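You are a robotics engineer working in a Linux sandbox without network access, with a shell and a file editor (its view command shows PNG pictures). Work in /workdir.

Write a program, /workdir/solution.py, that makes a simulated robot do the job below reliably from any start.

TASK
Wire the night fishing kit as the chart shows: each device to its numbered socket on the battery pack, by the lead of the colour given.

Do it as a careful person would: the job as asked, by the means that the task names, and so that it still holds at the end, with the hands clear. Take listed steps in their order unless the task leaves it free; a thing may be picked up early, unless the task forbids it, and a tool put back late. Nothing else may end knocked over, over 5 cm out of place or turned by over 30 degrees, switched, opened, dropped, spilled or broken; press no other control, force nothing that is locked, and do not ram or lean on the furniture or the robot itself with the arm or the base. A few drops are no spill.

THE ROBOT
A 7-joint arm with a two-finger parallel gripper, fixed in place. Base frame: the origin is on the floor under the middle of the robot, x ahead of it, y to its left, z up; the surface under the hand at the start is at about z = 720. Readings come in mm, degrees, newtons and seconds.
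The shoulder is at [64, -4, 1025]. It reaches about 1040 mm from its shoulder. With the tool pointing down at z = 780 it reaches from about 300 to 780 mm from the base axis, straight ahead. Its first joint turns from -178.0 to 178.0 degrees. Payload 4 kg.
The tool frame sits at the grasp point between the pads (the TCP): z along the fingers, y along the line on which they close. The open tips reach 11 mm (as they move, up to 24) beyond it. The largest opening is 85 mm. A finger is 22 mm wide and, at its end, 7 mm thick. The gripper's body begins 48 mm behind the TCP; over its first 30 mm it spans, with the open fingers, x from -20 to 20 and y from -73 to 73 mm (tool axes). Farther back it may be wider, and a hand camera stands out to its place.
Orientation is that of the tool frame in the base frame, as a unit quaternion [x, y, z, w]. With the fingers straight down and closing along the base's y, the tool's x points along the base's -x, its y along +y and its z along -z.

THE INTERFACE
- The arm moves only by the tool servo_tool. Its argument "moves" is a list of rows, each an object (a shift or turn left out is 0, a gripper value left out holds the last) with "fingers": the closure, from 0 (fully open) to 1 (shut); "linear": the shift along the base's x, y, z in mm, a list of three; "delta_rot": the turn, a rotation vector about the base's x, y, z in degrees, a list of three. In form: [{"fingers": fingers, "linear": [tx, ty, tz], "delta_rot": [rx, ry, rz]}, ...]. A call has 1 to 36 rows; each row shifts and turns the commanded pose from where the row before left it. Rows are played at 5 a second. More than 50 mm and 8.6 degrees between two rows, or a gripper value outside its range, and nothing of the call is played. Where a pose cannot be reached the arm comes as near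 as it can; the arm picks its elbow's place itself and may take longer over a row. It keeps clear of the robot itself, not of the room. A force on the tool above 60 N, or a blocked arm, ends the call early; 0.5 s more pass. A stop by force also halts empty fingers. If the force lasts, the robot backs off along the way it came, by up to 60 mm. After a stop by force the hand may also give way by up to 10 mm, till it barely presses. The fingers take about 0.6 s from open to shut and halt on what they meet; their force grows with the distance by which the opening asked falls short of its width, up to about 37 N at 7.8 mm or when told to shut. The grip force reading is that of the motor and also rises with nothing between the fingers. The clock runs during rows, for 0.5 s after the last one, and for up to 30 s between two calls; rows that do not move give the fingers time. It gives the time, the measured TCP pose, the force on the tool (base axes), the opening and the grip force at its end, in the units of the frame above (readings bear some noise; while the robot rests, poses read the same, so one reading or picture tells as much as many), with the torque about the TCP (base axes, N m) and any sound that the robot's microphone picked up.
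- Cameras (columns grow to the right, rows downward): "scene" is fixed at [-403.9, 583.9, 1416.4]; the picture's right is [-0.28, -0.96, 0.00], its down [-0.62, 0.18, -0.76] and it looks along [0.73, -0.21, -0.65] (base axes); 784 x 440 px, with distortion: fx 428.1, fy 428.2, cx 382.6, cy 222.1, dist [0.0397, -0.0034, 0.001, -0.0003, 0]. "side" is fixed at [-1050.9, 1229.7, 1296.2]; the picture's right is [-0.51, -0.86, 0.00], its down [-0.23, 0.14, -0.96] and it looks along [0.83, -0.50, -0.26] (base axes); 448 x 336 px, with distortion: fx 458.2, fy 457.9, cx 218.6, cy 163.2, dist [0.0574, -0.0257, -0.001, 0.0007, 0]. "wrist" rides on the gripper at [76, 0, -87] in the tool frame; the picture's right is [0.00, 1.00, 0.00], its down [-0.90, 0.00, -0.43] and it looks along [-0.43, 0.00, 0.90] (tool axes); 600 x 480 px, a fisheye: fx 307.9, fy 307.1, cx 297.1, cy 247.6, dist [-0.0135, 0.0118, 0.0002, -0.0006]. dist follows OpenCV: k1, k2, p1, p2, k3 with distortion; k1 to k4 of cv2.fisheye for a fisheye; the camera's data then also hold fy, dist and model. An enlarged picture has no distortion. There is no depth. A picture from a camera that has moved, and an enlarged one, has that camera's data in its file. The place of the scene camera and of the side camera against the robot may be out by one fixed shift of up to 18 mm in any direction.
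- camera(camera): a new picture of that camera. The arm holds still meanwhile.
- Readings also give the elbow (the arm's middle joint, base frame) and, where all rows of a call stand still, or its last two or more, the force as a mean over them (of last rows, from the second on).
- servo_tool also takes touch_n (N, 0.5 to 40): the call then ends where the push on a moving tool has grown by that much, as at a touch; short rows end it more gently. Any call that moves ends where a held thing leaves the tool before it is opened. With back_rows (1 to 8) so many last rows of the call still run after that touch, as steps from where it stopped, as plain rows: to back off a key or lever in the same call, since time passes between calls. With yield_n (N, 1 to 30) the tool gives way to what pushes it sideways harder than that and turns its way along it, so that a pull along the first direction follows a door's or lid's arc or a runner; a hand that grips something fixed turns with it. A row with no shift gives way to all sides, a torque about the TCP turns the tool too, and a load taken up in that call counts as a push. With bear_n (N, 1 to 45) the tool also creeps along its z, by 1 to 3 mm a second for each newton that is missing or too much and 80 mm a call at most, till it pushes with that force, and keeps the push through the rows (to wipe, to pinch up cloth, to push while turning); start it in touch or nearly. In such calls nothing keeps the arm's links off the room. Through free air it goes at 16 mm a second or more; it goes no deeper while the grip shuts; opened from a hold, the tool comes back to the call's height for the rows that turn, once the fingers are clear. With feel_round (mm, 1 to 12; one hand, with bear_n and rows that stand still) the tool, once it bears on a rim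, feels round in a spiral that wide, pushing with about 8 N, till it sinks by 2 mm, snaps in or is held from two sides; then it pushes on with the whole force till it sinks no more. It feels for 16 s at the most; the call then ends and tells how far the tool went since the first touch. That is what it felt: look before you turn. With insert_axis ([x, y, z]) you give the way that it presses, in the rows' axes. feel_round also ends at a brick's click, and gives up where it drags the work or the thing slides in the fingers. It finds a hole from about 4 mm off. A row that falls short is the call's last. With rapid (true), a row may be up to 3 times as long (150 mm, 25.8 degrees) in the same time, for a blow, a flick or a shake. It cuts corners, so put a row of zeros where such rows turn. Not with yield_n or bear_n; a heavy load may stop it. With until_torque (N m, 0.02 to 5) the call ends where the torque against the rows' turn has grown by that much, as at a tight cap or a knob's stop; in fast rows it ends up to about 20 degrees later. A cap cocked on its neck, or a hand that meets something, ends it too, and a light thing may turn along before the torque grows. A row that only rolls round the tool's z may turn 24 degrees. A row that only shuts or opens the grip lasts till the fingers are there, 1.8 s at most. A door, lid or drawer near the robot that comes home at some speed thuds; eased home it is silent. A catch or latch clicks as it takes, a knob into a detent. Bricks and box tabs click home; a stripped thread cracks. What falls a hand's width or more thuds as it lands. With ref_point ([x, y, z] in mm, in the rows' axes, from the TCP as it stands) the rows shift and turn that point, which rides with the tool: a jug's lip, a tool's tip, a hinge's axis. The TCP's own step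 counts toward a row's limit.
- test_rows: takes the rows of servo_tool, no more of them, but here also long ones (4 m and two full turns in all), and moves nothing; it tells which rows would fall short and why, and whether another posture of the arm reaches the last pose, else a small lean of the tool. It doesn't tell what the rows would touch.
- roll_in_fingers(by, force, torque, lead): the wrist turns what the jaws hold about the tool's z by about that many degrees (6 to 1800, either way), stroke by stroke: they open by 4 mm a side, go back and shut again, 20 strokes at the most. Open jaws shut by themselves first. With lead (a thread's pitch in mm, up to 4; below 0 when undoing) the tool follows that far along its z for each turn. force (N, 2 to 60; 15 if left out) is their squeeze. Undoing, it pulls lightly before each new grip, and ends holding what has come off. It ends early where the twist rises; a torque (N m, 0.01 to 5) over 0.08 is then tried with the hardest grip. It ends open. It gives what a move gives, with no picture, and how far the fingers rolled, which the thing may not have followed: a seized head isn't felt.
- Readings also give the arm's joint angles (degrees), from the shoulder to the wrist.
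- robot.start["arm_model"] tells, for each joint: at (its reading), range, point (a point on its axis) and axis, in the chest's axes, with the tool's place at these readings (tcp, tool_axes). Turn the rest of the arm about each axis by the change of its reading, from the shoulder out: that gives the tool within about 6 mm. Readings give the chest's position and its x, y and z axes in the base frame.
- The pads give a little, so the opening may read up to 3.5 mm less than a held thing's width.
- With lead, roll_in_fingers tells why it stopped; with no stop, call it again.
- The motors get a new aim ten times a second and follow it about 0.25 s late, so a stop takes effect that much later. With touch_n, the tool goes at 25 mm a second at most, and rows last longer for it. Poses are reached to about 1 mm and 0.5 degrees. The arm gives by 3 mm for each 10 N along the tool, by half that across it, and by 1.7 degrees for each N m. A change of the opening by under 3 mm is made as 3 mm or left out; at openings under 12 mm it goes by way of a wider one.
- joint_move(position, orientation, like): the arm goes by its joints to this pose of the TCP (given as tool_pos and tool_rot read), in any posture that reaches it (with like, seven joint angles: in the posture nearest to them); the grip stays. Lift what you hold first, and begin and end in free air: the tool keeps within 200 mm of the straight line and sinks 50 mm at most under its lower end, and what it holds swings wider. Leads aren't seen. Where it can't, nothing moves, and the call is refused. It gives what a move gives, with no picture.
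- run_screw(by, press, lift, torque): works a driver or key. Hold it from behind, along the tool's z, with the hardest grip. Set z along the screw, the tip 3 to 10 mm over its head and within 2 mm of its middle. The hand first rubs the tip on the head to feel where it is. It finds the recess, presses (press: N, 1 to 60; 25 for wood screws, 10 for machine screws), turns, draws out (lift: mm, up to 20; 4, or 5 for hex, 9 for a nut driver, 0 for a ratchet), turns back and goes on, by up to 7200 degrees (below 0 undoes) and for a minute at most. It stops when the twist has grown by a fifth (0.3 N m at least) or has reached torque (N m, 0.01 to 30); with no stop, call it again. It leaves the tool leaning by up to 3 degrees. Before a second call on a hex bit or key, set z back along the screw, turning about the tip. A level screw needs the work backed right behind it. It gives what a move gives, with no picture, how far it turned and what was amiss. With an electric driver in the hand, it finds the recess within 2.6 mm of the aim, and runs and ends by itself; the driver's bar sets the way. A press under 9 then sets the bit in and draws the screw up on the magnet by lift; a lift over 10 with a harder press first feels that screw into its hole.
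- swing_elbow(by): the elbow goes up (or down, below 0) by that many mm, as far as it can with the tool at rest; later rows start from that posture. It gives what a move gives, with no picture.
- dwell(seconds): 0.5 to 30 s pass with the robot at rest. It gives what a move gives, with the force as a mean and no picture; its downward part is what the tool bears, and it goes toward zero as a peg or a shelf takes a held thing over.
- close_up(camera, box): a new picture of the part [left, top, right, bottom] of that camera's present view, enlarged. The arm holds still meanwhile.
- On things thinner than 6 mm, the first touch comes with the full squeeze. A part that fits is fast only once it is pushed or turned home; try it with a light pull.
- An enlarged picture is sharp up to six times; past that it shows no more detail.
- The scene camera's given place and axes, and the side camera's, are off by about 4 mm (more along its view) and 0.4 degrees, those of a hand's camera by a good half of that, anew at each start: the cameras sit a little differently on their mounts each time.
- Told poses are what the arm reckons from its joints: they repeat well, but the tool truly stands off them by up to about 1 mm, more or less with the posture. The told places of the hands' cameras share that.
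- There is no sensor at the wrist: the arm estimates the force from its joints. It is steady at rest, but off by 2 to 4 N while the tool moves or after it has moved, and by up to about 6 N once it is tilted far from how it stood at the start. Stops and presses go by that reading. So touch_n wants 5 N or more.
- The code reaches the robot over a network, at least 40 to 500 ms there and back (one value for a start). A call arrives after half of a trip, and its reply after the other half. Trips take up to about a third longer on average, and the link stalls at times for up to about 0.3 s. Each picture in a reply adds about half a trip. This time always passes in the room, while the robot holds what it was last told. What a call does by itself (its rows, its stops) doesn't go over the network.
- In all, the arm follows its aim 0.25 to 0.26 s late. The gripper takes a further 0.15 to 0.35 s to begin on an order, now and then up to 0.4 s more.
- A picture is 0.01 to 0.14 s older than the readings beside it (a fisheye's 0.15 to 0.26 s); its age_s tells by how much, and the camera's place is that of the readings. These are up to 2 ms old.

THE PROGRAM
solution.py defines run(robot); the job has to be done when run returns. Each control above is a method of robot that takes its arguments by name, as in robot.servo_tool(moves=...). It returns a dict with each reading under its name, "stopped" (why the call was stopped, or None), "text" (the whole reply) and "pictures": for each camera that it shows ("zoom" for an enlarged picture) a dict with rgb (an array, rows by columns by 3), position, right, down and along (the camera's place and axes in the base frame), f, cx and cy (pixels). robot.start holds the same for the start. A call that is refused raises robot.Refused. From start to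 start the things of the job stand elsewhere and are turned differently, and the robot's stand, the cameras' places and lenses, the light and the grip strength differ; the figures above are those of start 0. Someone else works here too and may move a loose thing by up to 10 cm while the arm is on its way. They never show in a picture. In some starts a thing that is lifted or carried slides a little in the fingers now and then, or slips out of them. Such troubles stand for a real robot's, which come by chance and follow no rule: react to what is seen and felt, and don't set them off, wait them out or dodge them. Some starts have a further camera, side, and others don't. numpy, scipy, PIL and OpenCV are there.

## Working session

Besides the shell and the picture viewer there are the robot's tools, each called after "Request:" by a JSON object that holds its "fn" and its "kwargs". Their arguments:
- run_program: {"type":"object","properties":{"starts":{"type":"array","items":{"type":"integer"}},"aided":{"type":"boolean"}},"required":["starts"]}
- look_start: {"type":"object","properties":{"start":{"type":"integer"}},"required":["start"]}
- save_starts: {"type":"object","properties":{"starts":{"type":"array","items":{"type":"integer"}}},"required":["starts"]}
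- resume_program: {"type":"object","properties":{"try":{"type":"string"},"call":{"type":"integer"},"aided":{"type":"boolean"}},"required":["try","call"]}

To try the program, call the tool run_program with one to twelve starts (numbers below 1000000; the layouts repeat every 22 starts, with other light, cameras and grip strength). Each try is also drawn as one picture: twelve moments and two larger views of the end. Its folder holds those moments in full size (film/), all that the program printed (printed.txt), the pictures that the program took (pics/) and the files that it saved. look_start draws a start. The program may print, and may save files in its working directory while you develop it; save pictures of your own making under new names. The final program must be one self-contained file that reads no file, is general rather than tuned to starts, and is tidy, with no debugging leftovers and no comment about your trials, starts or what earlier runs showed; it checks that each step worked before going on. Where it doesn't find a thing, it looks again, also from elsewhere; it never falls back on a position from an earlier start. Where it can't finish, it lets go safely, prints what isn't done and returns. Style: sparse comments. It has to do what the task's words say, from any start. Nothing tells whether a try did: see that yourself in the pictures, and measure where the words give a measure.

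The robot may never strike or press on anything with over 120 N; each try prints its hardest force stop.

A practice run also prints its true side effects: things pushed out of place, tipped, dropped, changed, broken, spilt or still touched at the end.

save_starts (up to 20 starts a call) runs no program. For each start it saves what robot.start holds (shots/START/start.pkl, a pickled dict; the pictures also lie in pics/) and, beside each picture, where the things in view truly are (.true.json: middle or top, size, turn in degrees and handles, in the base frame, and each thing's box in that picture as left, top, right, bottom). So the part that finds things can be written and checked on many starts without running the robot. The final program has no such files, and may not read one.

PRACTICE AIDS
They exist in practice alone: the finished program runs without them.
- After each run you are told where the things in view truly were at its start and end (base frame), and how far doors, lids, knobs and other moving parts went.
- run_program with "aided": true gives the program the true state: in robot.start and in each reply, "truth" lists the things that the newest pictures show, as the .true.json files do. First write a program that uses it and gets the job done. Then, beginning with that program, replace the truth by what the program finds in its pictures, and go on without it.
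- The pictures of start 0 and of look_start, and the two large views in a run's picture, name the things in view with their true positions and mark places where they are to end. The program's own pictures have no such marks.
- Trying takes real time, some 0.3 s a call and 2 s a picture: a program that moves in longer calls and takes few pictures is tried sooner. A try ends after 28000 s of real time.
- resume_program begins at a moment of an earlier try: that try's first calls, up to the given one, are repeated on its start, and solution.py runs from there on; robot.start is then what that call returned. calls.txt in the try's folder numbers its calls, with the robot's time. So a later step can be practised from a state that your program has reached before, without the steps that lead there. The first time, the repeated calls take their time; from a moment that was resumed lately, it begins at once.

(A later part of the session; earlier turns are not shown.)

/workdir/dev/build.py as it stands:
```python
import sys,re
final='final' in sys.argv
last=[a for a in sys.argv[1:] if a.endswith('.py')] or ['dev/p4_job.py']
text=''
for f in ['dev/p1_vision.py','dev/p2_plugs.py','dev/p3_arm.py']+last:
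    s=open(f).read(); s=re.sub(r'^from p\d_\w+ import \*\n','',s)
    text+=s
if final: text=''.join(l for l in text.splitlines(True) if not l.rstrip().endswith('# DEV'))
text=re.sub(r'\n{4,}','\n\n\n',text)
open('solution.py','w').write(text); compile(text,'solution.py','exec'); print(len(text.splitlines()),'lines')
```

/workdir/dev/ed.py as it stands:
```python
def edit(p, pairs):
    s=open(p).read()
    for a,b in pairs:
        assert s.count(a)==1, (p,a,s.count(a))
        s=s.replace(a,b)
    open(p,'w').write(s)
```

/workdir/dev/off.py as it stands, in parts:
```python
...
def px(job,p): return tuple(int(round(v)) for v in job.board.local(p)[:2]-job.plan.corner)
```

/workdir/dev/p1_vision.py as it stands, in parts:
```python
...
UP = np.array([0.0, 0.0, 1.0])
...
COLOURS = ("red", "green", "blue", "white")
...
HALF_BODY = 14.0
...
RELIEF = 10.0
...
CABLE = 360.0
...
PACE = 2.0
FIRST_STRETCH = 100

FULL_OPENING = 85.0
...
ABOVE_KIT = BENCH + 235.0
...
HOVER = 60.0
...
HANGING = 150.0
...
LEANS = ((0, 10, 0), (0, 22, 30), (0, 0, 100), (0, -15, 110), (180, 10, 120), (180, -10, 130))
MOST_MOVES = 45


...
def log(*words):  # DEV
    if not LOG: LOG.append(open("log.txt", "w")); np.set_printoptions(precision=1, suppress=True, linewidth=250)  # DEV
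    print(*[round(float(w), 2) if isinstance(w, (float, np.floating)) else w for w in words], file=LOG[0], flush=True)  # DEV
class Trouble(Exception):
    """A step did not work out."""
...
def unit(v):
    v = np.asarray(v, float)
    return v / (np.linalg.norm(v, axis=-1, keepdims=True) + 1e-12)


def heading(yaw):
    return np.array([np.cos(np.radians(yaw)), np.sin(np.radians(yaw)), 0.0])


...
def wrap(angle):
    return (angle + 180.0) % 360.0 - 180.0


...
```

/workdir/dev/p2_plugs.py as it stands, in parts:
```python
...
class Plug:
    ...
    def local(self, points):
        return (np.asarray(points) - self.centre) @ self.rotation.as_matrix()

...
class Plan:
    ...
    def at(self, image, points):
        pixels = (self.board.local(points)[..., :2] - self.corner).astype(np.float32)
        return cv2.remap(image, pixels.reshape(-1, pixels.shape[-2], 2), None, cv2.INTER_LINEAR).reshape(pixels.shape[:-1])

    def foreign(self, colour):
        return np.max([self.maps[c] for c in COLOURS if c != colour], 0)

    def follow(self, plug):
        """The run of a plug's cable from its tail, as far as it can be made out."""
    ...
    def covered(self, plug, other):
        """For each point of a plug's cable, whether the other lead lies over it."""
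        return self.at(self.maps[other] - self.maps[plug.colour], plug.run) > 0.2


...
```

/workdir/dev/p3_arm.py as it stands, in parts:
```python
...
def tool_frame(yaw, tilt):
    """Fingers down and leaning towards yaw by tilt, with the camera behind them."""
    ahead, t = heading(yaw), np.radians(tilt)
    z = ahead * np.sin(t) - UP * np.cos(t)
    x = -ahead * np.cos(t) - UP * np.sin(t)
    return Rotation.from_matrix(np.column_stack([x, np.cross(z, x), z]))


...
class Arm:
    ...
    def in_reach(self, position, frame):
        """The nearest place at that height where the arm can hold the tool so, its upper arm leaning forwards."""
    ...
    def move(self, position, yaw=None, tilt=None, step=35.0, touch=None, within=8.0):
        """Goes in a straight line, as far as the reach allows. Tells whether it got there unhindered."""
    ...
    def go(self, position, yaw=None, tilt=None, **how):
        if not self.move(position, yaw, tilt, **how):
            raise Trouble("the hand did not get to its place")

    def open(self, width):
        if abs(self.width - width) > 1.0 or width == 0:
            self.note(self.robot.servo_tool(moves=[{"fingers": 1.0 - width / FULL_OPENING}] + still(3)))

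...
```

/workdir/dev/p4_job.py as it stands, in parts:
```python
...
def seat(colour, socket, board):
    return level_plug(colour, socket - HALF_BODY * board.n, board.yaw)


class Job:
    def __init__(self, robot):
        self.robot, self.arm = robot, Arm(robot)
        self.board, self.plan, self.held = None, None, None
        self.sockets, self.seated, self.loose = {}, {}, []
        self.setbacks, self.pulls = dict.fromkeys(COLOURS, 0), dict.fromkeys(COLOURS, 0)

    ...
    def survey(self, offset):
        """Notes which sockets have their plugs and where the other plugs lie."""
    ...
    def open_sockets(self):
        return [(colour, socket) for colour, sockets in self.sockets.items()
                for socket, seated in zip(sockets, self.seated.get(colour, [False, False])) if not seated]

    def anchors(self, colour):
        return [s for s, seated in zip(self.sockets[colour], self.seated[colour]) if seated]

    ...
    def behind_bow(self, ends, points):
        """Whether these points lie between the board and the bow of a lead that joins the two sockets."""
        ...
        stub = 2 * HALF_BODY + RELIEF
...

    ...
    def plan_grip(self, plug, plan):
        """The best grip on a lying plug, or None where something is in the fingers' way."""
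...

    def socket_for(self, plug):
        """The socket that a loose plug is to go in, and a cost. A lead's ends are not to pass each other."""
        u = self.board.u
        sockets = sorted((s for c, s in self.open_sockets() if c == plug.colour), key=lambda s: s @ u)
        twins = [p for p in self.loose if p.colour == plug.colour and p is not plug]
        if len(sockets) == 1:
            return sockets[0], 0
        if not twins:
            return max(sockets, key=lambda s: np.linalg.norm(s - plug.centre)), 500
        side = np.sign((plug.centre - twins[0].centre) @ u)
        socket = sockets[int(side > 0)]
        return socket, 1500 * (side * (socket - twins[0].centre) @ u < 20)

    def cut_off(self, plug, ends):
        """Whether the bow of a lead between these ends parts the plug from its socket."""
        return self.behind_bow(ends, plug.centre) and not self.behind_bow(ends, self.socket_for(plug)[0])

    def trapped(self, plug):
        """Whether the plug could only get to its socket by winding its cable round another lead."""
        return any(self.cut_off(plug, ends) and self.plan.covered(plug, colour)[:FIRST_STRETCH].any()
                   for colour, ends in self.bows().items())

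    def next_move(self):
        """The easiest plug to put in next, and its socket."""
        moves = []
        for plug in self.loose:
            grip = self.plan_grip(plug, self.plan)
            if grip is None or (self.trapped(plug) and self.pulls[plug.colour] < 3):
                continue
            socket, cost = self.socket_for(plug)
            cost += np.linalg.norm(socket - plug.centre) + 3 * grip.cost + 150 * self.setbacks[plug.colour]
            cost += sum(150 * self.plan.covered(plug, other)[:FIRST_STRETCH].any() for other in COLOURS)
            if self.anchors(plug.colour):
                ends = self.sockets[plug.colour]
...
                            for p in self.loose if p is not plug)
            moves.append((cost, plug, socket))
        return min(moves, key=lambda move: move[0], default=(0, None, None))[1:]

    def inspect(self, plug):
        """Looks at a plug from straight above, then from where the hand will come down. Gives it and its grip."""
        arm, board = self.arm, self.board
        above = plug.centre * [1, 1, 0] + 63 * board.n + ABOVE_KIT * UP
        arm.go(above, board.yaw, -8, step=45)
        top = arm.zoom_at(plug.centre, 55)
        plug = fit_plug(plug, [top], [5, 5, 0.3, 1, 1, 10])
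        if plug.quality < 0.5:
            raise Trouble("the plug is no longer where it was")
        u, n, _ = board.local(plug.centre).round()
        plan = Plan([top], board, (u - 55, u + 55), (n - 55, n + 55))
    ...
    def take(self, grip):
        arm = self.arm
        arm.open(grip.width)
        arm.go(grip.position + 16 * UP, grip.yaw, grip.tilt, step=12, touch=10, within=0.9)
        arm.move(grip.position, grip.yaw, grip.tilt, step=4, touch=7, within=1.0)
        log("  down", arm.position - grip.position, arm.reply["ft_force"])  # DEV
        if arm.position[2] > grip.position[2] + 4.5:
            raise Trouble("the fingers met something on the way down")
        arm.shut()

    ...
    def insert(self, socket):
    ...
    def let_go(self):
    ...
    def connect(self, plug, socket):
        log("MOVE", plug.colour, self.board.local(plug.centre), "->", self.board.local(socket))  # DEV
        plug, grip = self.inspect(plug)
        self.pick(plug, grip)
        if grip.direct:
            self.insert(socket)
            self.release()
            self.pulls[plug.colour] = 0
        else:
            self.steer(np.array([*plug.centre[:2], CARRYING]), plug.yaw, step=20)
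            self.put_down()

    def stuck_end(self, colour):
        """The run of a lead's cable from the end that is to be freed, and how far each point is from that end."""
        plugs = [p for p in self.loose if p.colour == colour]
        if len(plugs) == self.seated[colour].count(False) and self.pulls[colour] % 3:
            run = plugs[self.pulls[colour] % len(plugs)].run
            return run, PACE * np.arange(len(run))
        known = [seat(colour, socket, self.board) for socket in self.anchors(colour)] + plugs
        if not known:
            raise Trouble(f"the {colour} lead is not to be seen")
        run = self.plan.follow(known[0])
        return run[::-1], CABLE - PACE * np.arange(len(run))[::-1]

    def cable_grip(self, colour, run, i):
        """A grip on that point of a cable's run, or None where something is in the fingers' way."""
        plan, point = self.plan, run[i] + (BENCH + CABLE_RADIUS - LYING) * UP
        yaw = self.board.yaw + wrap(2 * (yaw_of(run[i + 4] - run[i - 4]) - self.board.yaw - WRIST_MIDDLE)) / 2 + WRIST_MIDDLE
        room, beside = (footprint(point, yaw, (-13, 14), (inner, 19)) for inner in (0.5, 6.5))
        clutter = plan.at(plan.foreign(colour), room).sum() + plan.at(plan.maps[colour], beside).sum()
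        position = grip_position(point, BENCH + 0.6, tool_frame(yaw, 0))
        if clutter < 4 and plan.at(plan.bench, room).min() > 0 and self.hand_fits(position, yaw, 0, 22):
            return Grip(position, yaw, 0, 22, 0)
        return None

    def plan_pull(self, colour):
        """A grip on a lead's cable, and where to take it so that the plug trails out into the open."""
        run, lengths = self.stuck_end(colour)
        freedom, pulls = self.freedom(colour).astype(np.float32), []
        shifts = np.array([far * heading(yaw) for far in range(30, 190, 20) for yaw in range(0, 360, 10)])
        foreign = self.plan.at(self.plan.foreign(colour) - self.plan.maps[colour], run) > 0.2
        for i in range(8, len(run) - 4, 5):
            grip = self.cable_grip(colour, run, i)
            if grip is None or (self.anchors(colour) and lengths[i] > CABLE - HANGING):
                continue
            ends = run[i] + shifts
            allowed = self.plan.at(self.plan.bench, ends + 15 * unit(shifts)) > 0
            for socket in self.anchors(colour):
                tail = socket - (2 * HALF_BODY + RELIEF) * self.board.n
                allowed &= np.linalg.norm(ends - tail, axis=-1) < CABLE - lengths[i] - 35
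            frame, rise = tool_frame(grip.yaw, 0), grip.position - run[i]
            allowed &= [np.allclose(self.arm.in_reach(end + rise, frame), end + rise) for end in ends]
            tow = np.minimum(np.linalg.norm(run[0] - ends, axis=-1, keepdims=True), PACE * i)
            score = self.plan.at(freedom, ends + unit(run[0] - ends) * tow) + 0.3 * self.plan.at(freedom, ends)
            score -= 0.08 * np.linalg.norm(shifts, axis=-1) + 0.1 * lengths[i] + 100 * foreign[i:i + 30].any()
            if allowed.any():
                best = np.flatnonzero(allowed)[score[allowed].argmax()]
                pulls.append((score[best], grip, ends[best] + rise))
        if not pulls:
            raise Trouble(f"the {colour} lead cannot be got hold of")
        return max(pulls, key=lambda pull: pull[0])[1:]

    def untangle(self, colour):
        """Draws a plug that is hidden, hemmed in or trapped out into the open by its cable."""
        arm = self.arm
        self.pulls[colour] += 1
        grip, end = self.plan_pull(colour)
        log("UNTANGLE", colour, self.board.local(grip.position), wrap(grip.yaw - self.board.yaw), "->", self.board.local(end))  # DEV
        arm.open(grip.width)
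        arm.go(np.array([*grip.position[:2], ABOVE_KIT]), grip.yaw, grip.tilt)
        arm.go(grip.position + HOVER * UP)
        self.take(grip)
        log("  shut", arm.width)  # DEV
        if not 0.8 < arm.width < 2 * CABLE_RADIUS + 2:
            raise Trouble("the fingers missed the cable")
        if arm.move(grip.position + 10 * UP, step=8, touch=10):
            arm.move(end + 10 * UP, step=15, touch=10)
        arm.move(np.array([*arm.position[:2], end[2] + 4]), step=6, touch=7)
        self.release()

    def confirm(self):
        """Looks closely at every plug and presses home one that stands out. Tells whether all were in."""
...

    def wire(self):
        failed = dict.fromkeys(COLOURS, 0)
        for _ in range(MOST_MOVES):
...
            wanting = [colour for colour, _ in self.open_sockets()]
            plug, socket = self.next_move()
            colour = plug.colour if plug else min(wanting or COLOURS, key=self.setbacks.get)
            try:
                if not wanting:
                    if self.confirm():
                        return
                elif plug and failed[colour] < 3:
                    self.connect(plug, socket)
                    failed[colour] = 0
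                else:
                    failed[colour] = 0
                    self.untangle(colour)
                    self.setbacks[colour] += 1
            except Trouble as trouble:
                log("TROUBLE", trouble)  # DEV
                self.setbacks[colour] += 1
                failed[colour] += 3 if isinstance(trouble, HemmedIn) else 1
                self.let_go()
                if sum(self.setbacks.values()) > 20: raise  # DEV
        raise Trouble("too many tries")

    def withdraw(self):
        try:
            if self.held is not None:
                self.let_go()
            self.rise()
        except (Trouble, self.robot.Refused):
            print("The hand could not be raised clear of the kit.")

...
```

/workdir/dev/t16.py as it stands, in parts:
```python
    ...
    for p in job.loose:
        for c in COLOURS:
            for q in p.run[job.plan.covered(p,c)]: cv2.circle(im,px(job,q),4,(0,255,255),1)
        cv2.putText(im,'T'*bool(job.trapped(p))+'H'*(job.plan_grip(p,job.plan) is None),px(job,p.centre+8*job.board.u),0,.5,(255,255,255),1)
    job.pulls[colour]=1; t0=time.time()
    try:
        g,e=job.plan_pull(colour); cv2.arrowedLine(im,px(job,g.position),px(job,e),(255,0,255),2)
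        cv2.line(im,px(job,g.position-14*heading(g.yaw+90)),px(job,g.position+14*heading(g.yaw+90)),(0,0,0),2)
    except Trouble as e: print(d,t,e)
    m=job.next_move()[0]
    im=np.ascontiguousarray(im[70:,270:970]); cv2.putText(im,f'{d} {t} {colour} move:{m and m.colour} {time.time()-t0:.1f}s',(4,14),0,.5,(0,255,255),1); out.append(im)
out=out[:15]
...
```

View /workdir/v/m.png

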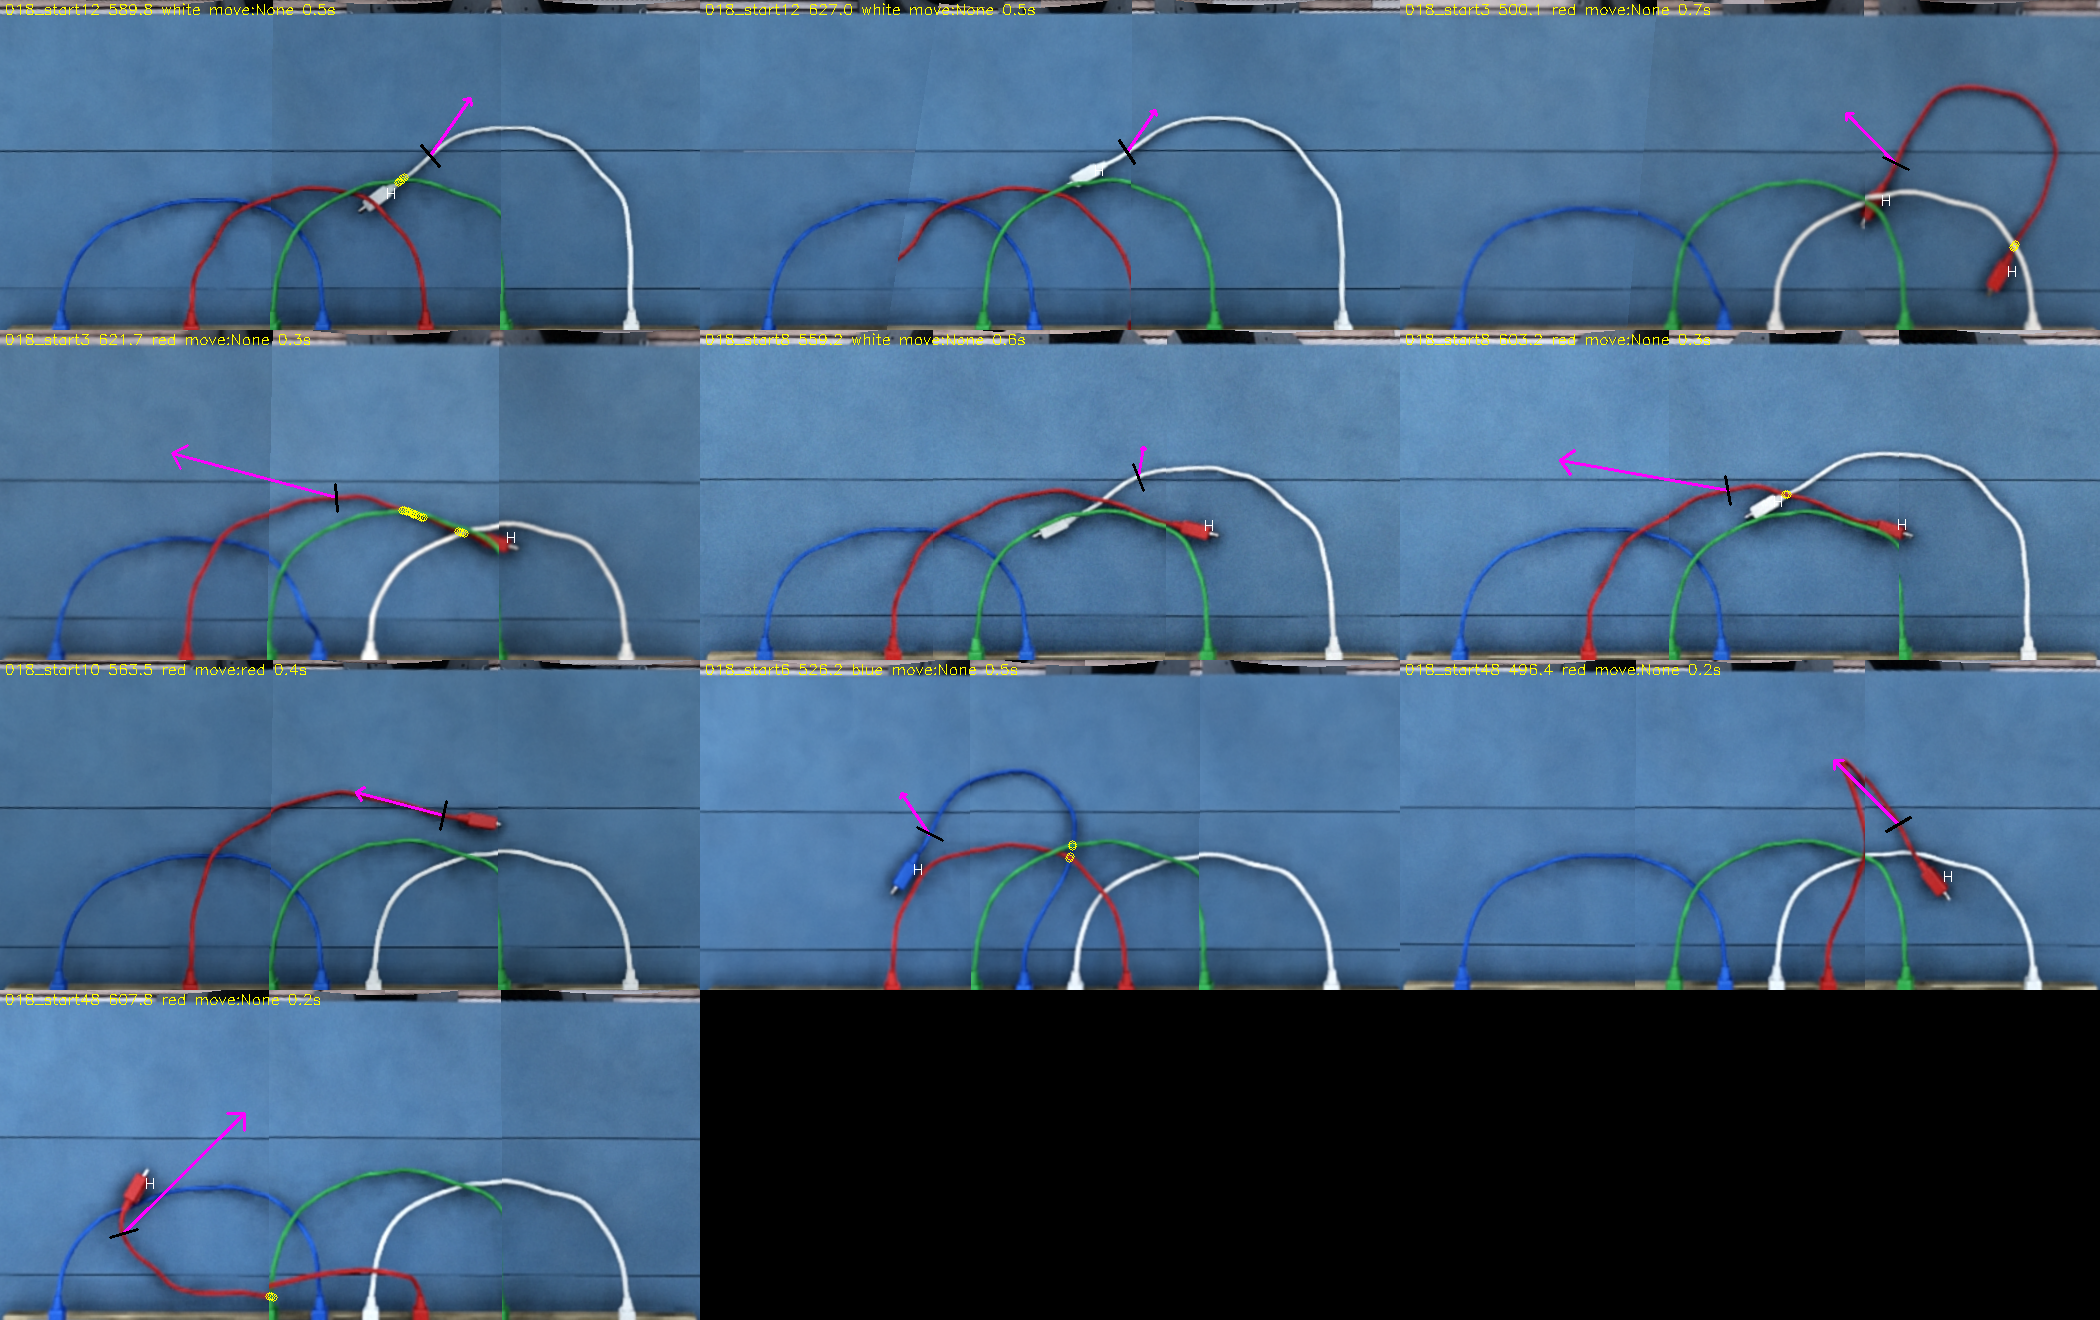

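```bash
cd /workdir; cat > /tmp/e5.py <<'EOF'
import sys,re; sys.path.insert(0,'dev')
from ed import edit
s=open('dev/p4_job.py').read()
def repl(start,end,new):
    global s
    a=s.index(start); b=s.index(end,a); s=s[:a]+new+s[b:]
repl('    def socket_for(self','    def cut_off(self','''    def socket_for(self, plug):
        """The socket that a loose plug is to go in, and whether it would pass its lead's other end on the way."""
        u = self.board.u
        sockets = sorted((s for c, s in self.open_sockets() if c == plug.colour), key=lambda s: s @ u)
        if len(sockets) == 1:
            return sockets[0], False
        twin = next((p.centre for p in self.loose if p.colour == plug.colour and p is not plug), plug.run[-1])
        side = np.sign((plug.centre - twin) @ u)
        socket = sockets[int(side > 0)]
        return socket, side * (socket - twin) @ u < 20

''')
repl('    def next_move(self','    def inspect(self','''    def next_move(self):
        """The easiest thing to do next: a lead, its plug if that is seen, and a socket unless it must be freed first.

        Passing a lead's other end twists the cable into a loop, and leaving a bow over a plug traps it.
        """
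        moves = []
        for colour in self.sockets:
            plugs = [p for p in self.loose if p.colour == colour]
            patient, handicap = self.pulls[colour] < MOST_PULLS, 150 * self.setbacks[colour]
            if len(plugs) < self.seated[colour].count(False):
                moves.append((handicap + 2200, colour, None, None))
            for plug in plugs:
                grip = self.plan_grip(plug, self.plan)
                socket, passing = self.socket_for(plug)
                cost = handicap + np.linalg.norm(socket - plug.centre) + passing * (3000 if patient else 1000)
                if grip is None or self.failures[colour] >= 3 or (patient and self.trapped(plug)):
                    moves.append((cost + 2000, colour, plug, None))
                    continue
                cost += 3 * grip.cost + 150 * sum(self.plan.covered(plug, other).any() for other in COLOURS)
                if self.anchors(colour):
                    ends = self.sockets[colour]
                    cost += sum(300 * self.behind_bow(ends, p.centre) + 700 * self.cut_off(p, ends)
                                for p in self.loose if p is not plug)
                moves.append((cost, colour, plug, socket))
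        return min(moves, key=lambda move: move[0])[1:]

''')
repl('    def stuck_end(self','    def cable_grip(self','''    def run_from(self, colour, plug):
        """A cable's run from the plug that is to be freed, and how much cable lies before each point of it."""
        if plug and self.pulls[colour] % 3:
            return plug.run, PACE * np.arange(len(plug.run))
        others = [seat(colour, socket, self.board) for socket in self.anchors(colour)]
        others += [p for p in self.loose if p.colour == colour and p is not plug]
        if not others:
            raise Trouble(f"the {colour} lead cannot be followed")
        run = self.plan.follow(others[0])
        return run[::-1], CABLE - PACE * np.arange(len(run))[::-1]

''')
repl('    def plan_pull(self','        arm.open(grip.width)\n        arm.go(np.array([*grip.position[:2], ABOVE_KIT])','''    def plan_pull(self, colour, plug):
        """A grip on a lead's cable, where to take it so that the plug trails out into the open, and how high."""
        plan, (run, lengths) = self.plan, self.run_from(colour, plug)
        head = run[0] + unit(run[0] - run[:6][-1]) * (lengths[0] + 30)
        freedom, pulls = self.freedom(colour).astype(np.float32), []
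        near_others = cv2.dilate(plan.foreign(colour), cv2.getStructuringElement(cv2.MORPH_ELLIPSE, (25, 25)))
        covered = plan.at(plan.foreign(colour) - plan.maps[colour], run) > 0.2
        shifts = np.array([far * heading(yaw) for far in range(40, 200, 20) for yaw in range(0, 360, 10)])
        for i in range(8, len(run) - 4, 5):
            grip = self.cable_grip(colour, run, i)
            if grip is None or (self.anchors(colour) and lengths[i] > CABLE - HANGING):
                continue
            ends, frame, rise = run[i] + shifts, tool_frame(grip.yaw, 0), grip.position - run[i]
            allowed = (plan.at(plan.bench, ends + 15 * unit(shifts)) > 0) & (plan.at(near_others, ends) < 0.5)
            allowed &= [np.allclose(self.arm.in_reach(end + rise, frame), end + rise) for end in ends]
            for socket in self.anchors(colour):
                tail = socket - (2 * HALF_BODY + RELIEF) * self.board.n
                allowed &= np.linalg.norm(ends - tail, axis=-1) < CABLE - lengths[i] - 35
            crossing = plan.at(near_others, run[i] + np.linspace(0.1, 1, 20)[:, None, None] * shifts).max(0) > 0.5
            tow = np.minimum(np.linalg.norm(head - ends, axis=-1, keepdims=True), lengths[i] + 40)
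            score = plan.at(freedom, ends + unit(head - ends) * tow) + 0.3 * plan.at(freedom, ends) - 25 * crossing
            score -= 0.06 * np.linalg.norm(shifts, axis=-1) + 0.1 * lengths[i] + 100 * covered[i:i + 30].any()
            if allowed.any():
                best = np.flatnonzero(allowed)[score[allowed].argmax()]
                pulls.append((score[best], grip, ends[best] + rise, HOVER if crossing[best] else 10))
        if not pulls:
            raise Trouble(f"the {colour} lead cannot be got hold of")
        return max(pulls, key=lambda pull: pull[0])[1:]

    def untangle(self, colour, plug):
        """Draws a plug that is hidden, hemmed in or trapped out into the open by its cable."""
        arm = self.arm
        self.pulls[colour] += 1
        grip, end, lift = self.plan_pull(colour, plug)
        log("UNTANGLE", colour, plug and self.board.local(plug.centre), "grip", self.board.local(grip.position), wrap(grip.yaw - self.board.yaw), "->", self.board.local(end), lift)  # DEV
''')
repl('    def wire(self','    def withdraw(self','''    def advance(self):
        """Looks the bench over and makes one move. Tells whether the wiring is done."""
        self.survey(offset=(0, 35, -35, 70, -70)[sum(self.setbacks.values()) % 5])
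        if not self.open_sockets():
            return self.confirm()
        colour, plug, socket = self.next_move()
        try:
            if socket is None:
                self.failures[colour] = 0
                self.untangle(colour, plug)
                self.setbacks[colour] += 1
            else:
                self.connect(plug, socket)
        except Trouble as trouble:
            self.setbacks[colour] += 1
            self.failures[colour] += (socket is not None) * (3 if isinstance(trouble, HemmedIn) else 1)
            raise
        return False

    def wire(self):
        for _ in range(MOST_MOVES):
            try:
                if self.advance():
                    return
            except (Trouble, self.robot.Refused) as trouble:
                log("TROUBLE", trouble)  # DEV
                self.let_go()
                if sum(self.setbacks.values()) > 20: raise  # DEV
        raise Trouble("too many tries")

''')
open('dev/p4_job.py','w').write(s)
edit('dev/p4_job.py',[
("self.setbacks, self.pulls = dict.fromkeys(COLOURS, 0), dict.fromkeys(COLOURS, 0)","self.setbacks, self.failures, self.pulls = (dict.fromkeys(COLOURS, 0) for _ in range(3))"),
("            self.pulls[plug.colour] = 0\n","            self.pulls[plug.colour] = self.failures[plug.colour] = 0\n"),
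("self.plan.covered(plug, colour)[:FIRST_STRETCH].any()","self.plan.covered(plug, colour)"),
("self.plan.covered(plug, other).any()","self.plan.covered(plug, other)"),
("""        if arm.move(grip.position + 10 * UP, step=8, touch=10):
            arm.move(end + 10 * UP, step=15, touch=10)""","""        if arm.move(grip.position + lift * UP, step=8, touch=10):
            arm.move(end + lift * UP, step=15, touch=10)"""),
])
edit('dev/p2_plugs.py',[('''        """For each point of a plug's cable, whether the other lead lies over it."""
        return self.at(self.maps[other] - self.maps[plug.colour], plug.run) > 0.2
''','''        """Whether the other lead lies over the nearer part of a plug's cable."""
        return self.at(self.maps[other] - self.maps[plug.colour], plug.run[:int(200 / PACE)]).max() > 0.2
''')])
edit('dev/p1_vision.py',[("FIRST_STRETCH = 100\n",""),("MOST_MOVES = 45\n","MOST_PULLS = 3\nMOST_MOVES = 50\n")])
edit('dev/t16.py',[("""        for c in COLOURS:
            for q in p.run[job.plan.covered(p,c)]: cv2.circle(im,px(job,q),4,(0,255,255),1)
""",""),("g,e=job.plan_pull(colour);","c,pl,so=job.next_move(); g,e,lift=job.plan_pull(c,pl);"),("    m=job.next_move()[0]\n",""),("move:{m and m.colour}","{c} sock:{so is not None} lift {lift}")])
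EOF
python3 /tmp/e5.py; python3 dev/build.py; cd dev;  python3 t16.py 018_start12,018_start3,018_start8,018_start6,018_start48,017_start27,016_start26
```

```text
1364 lines
```

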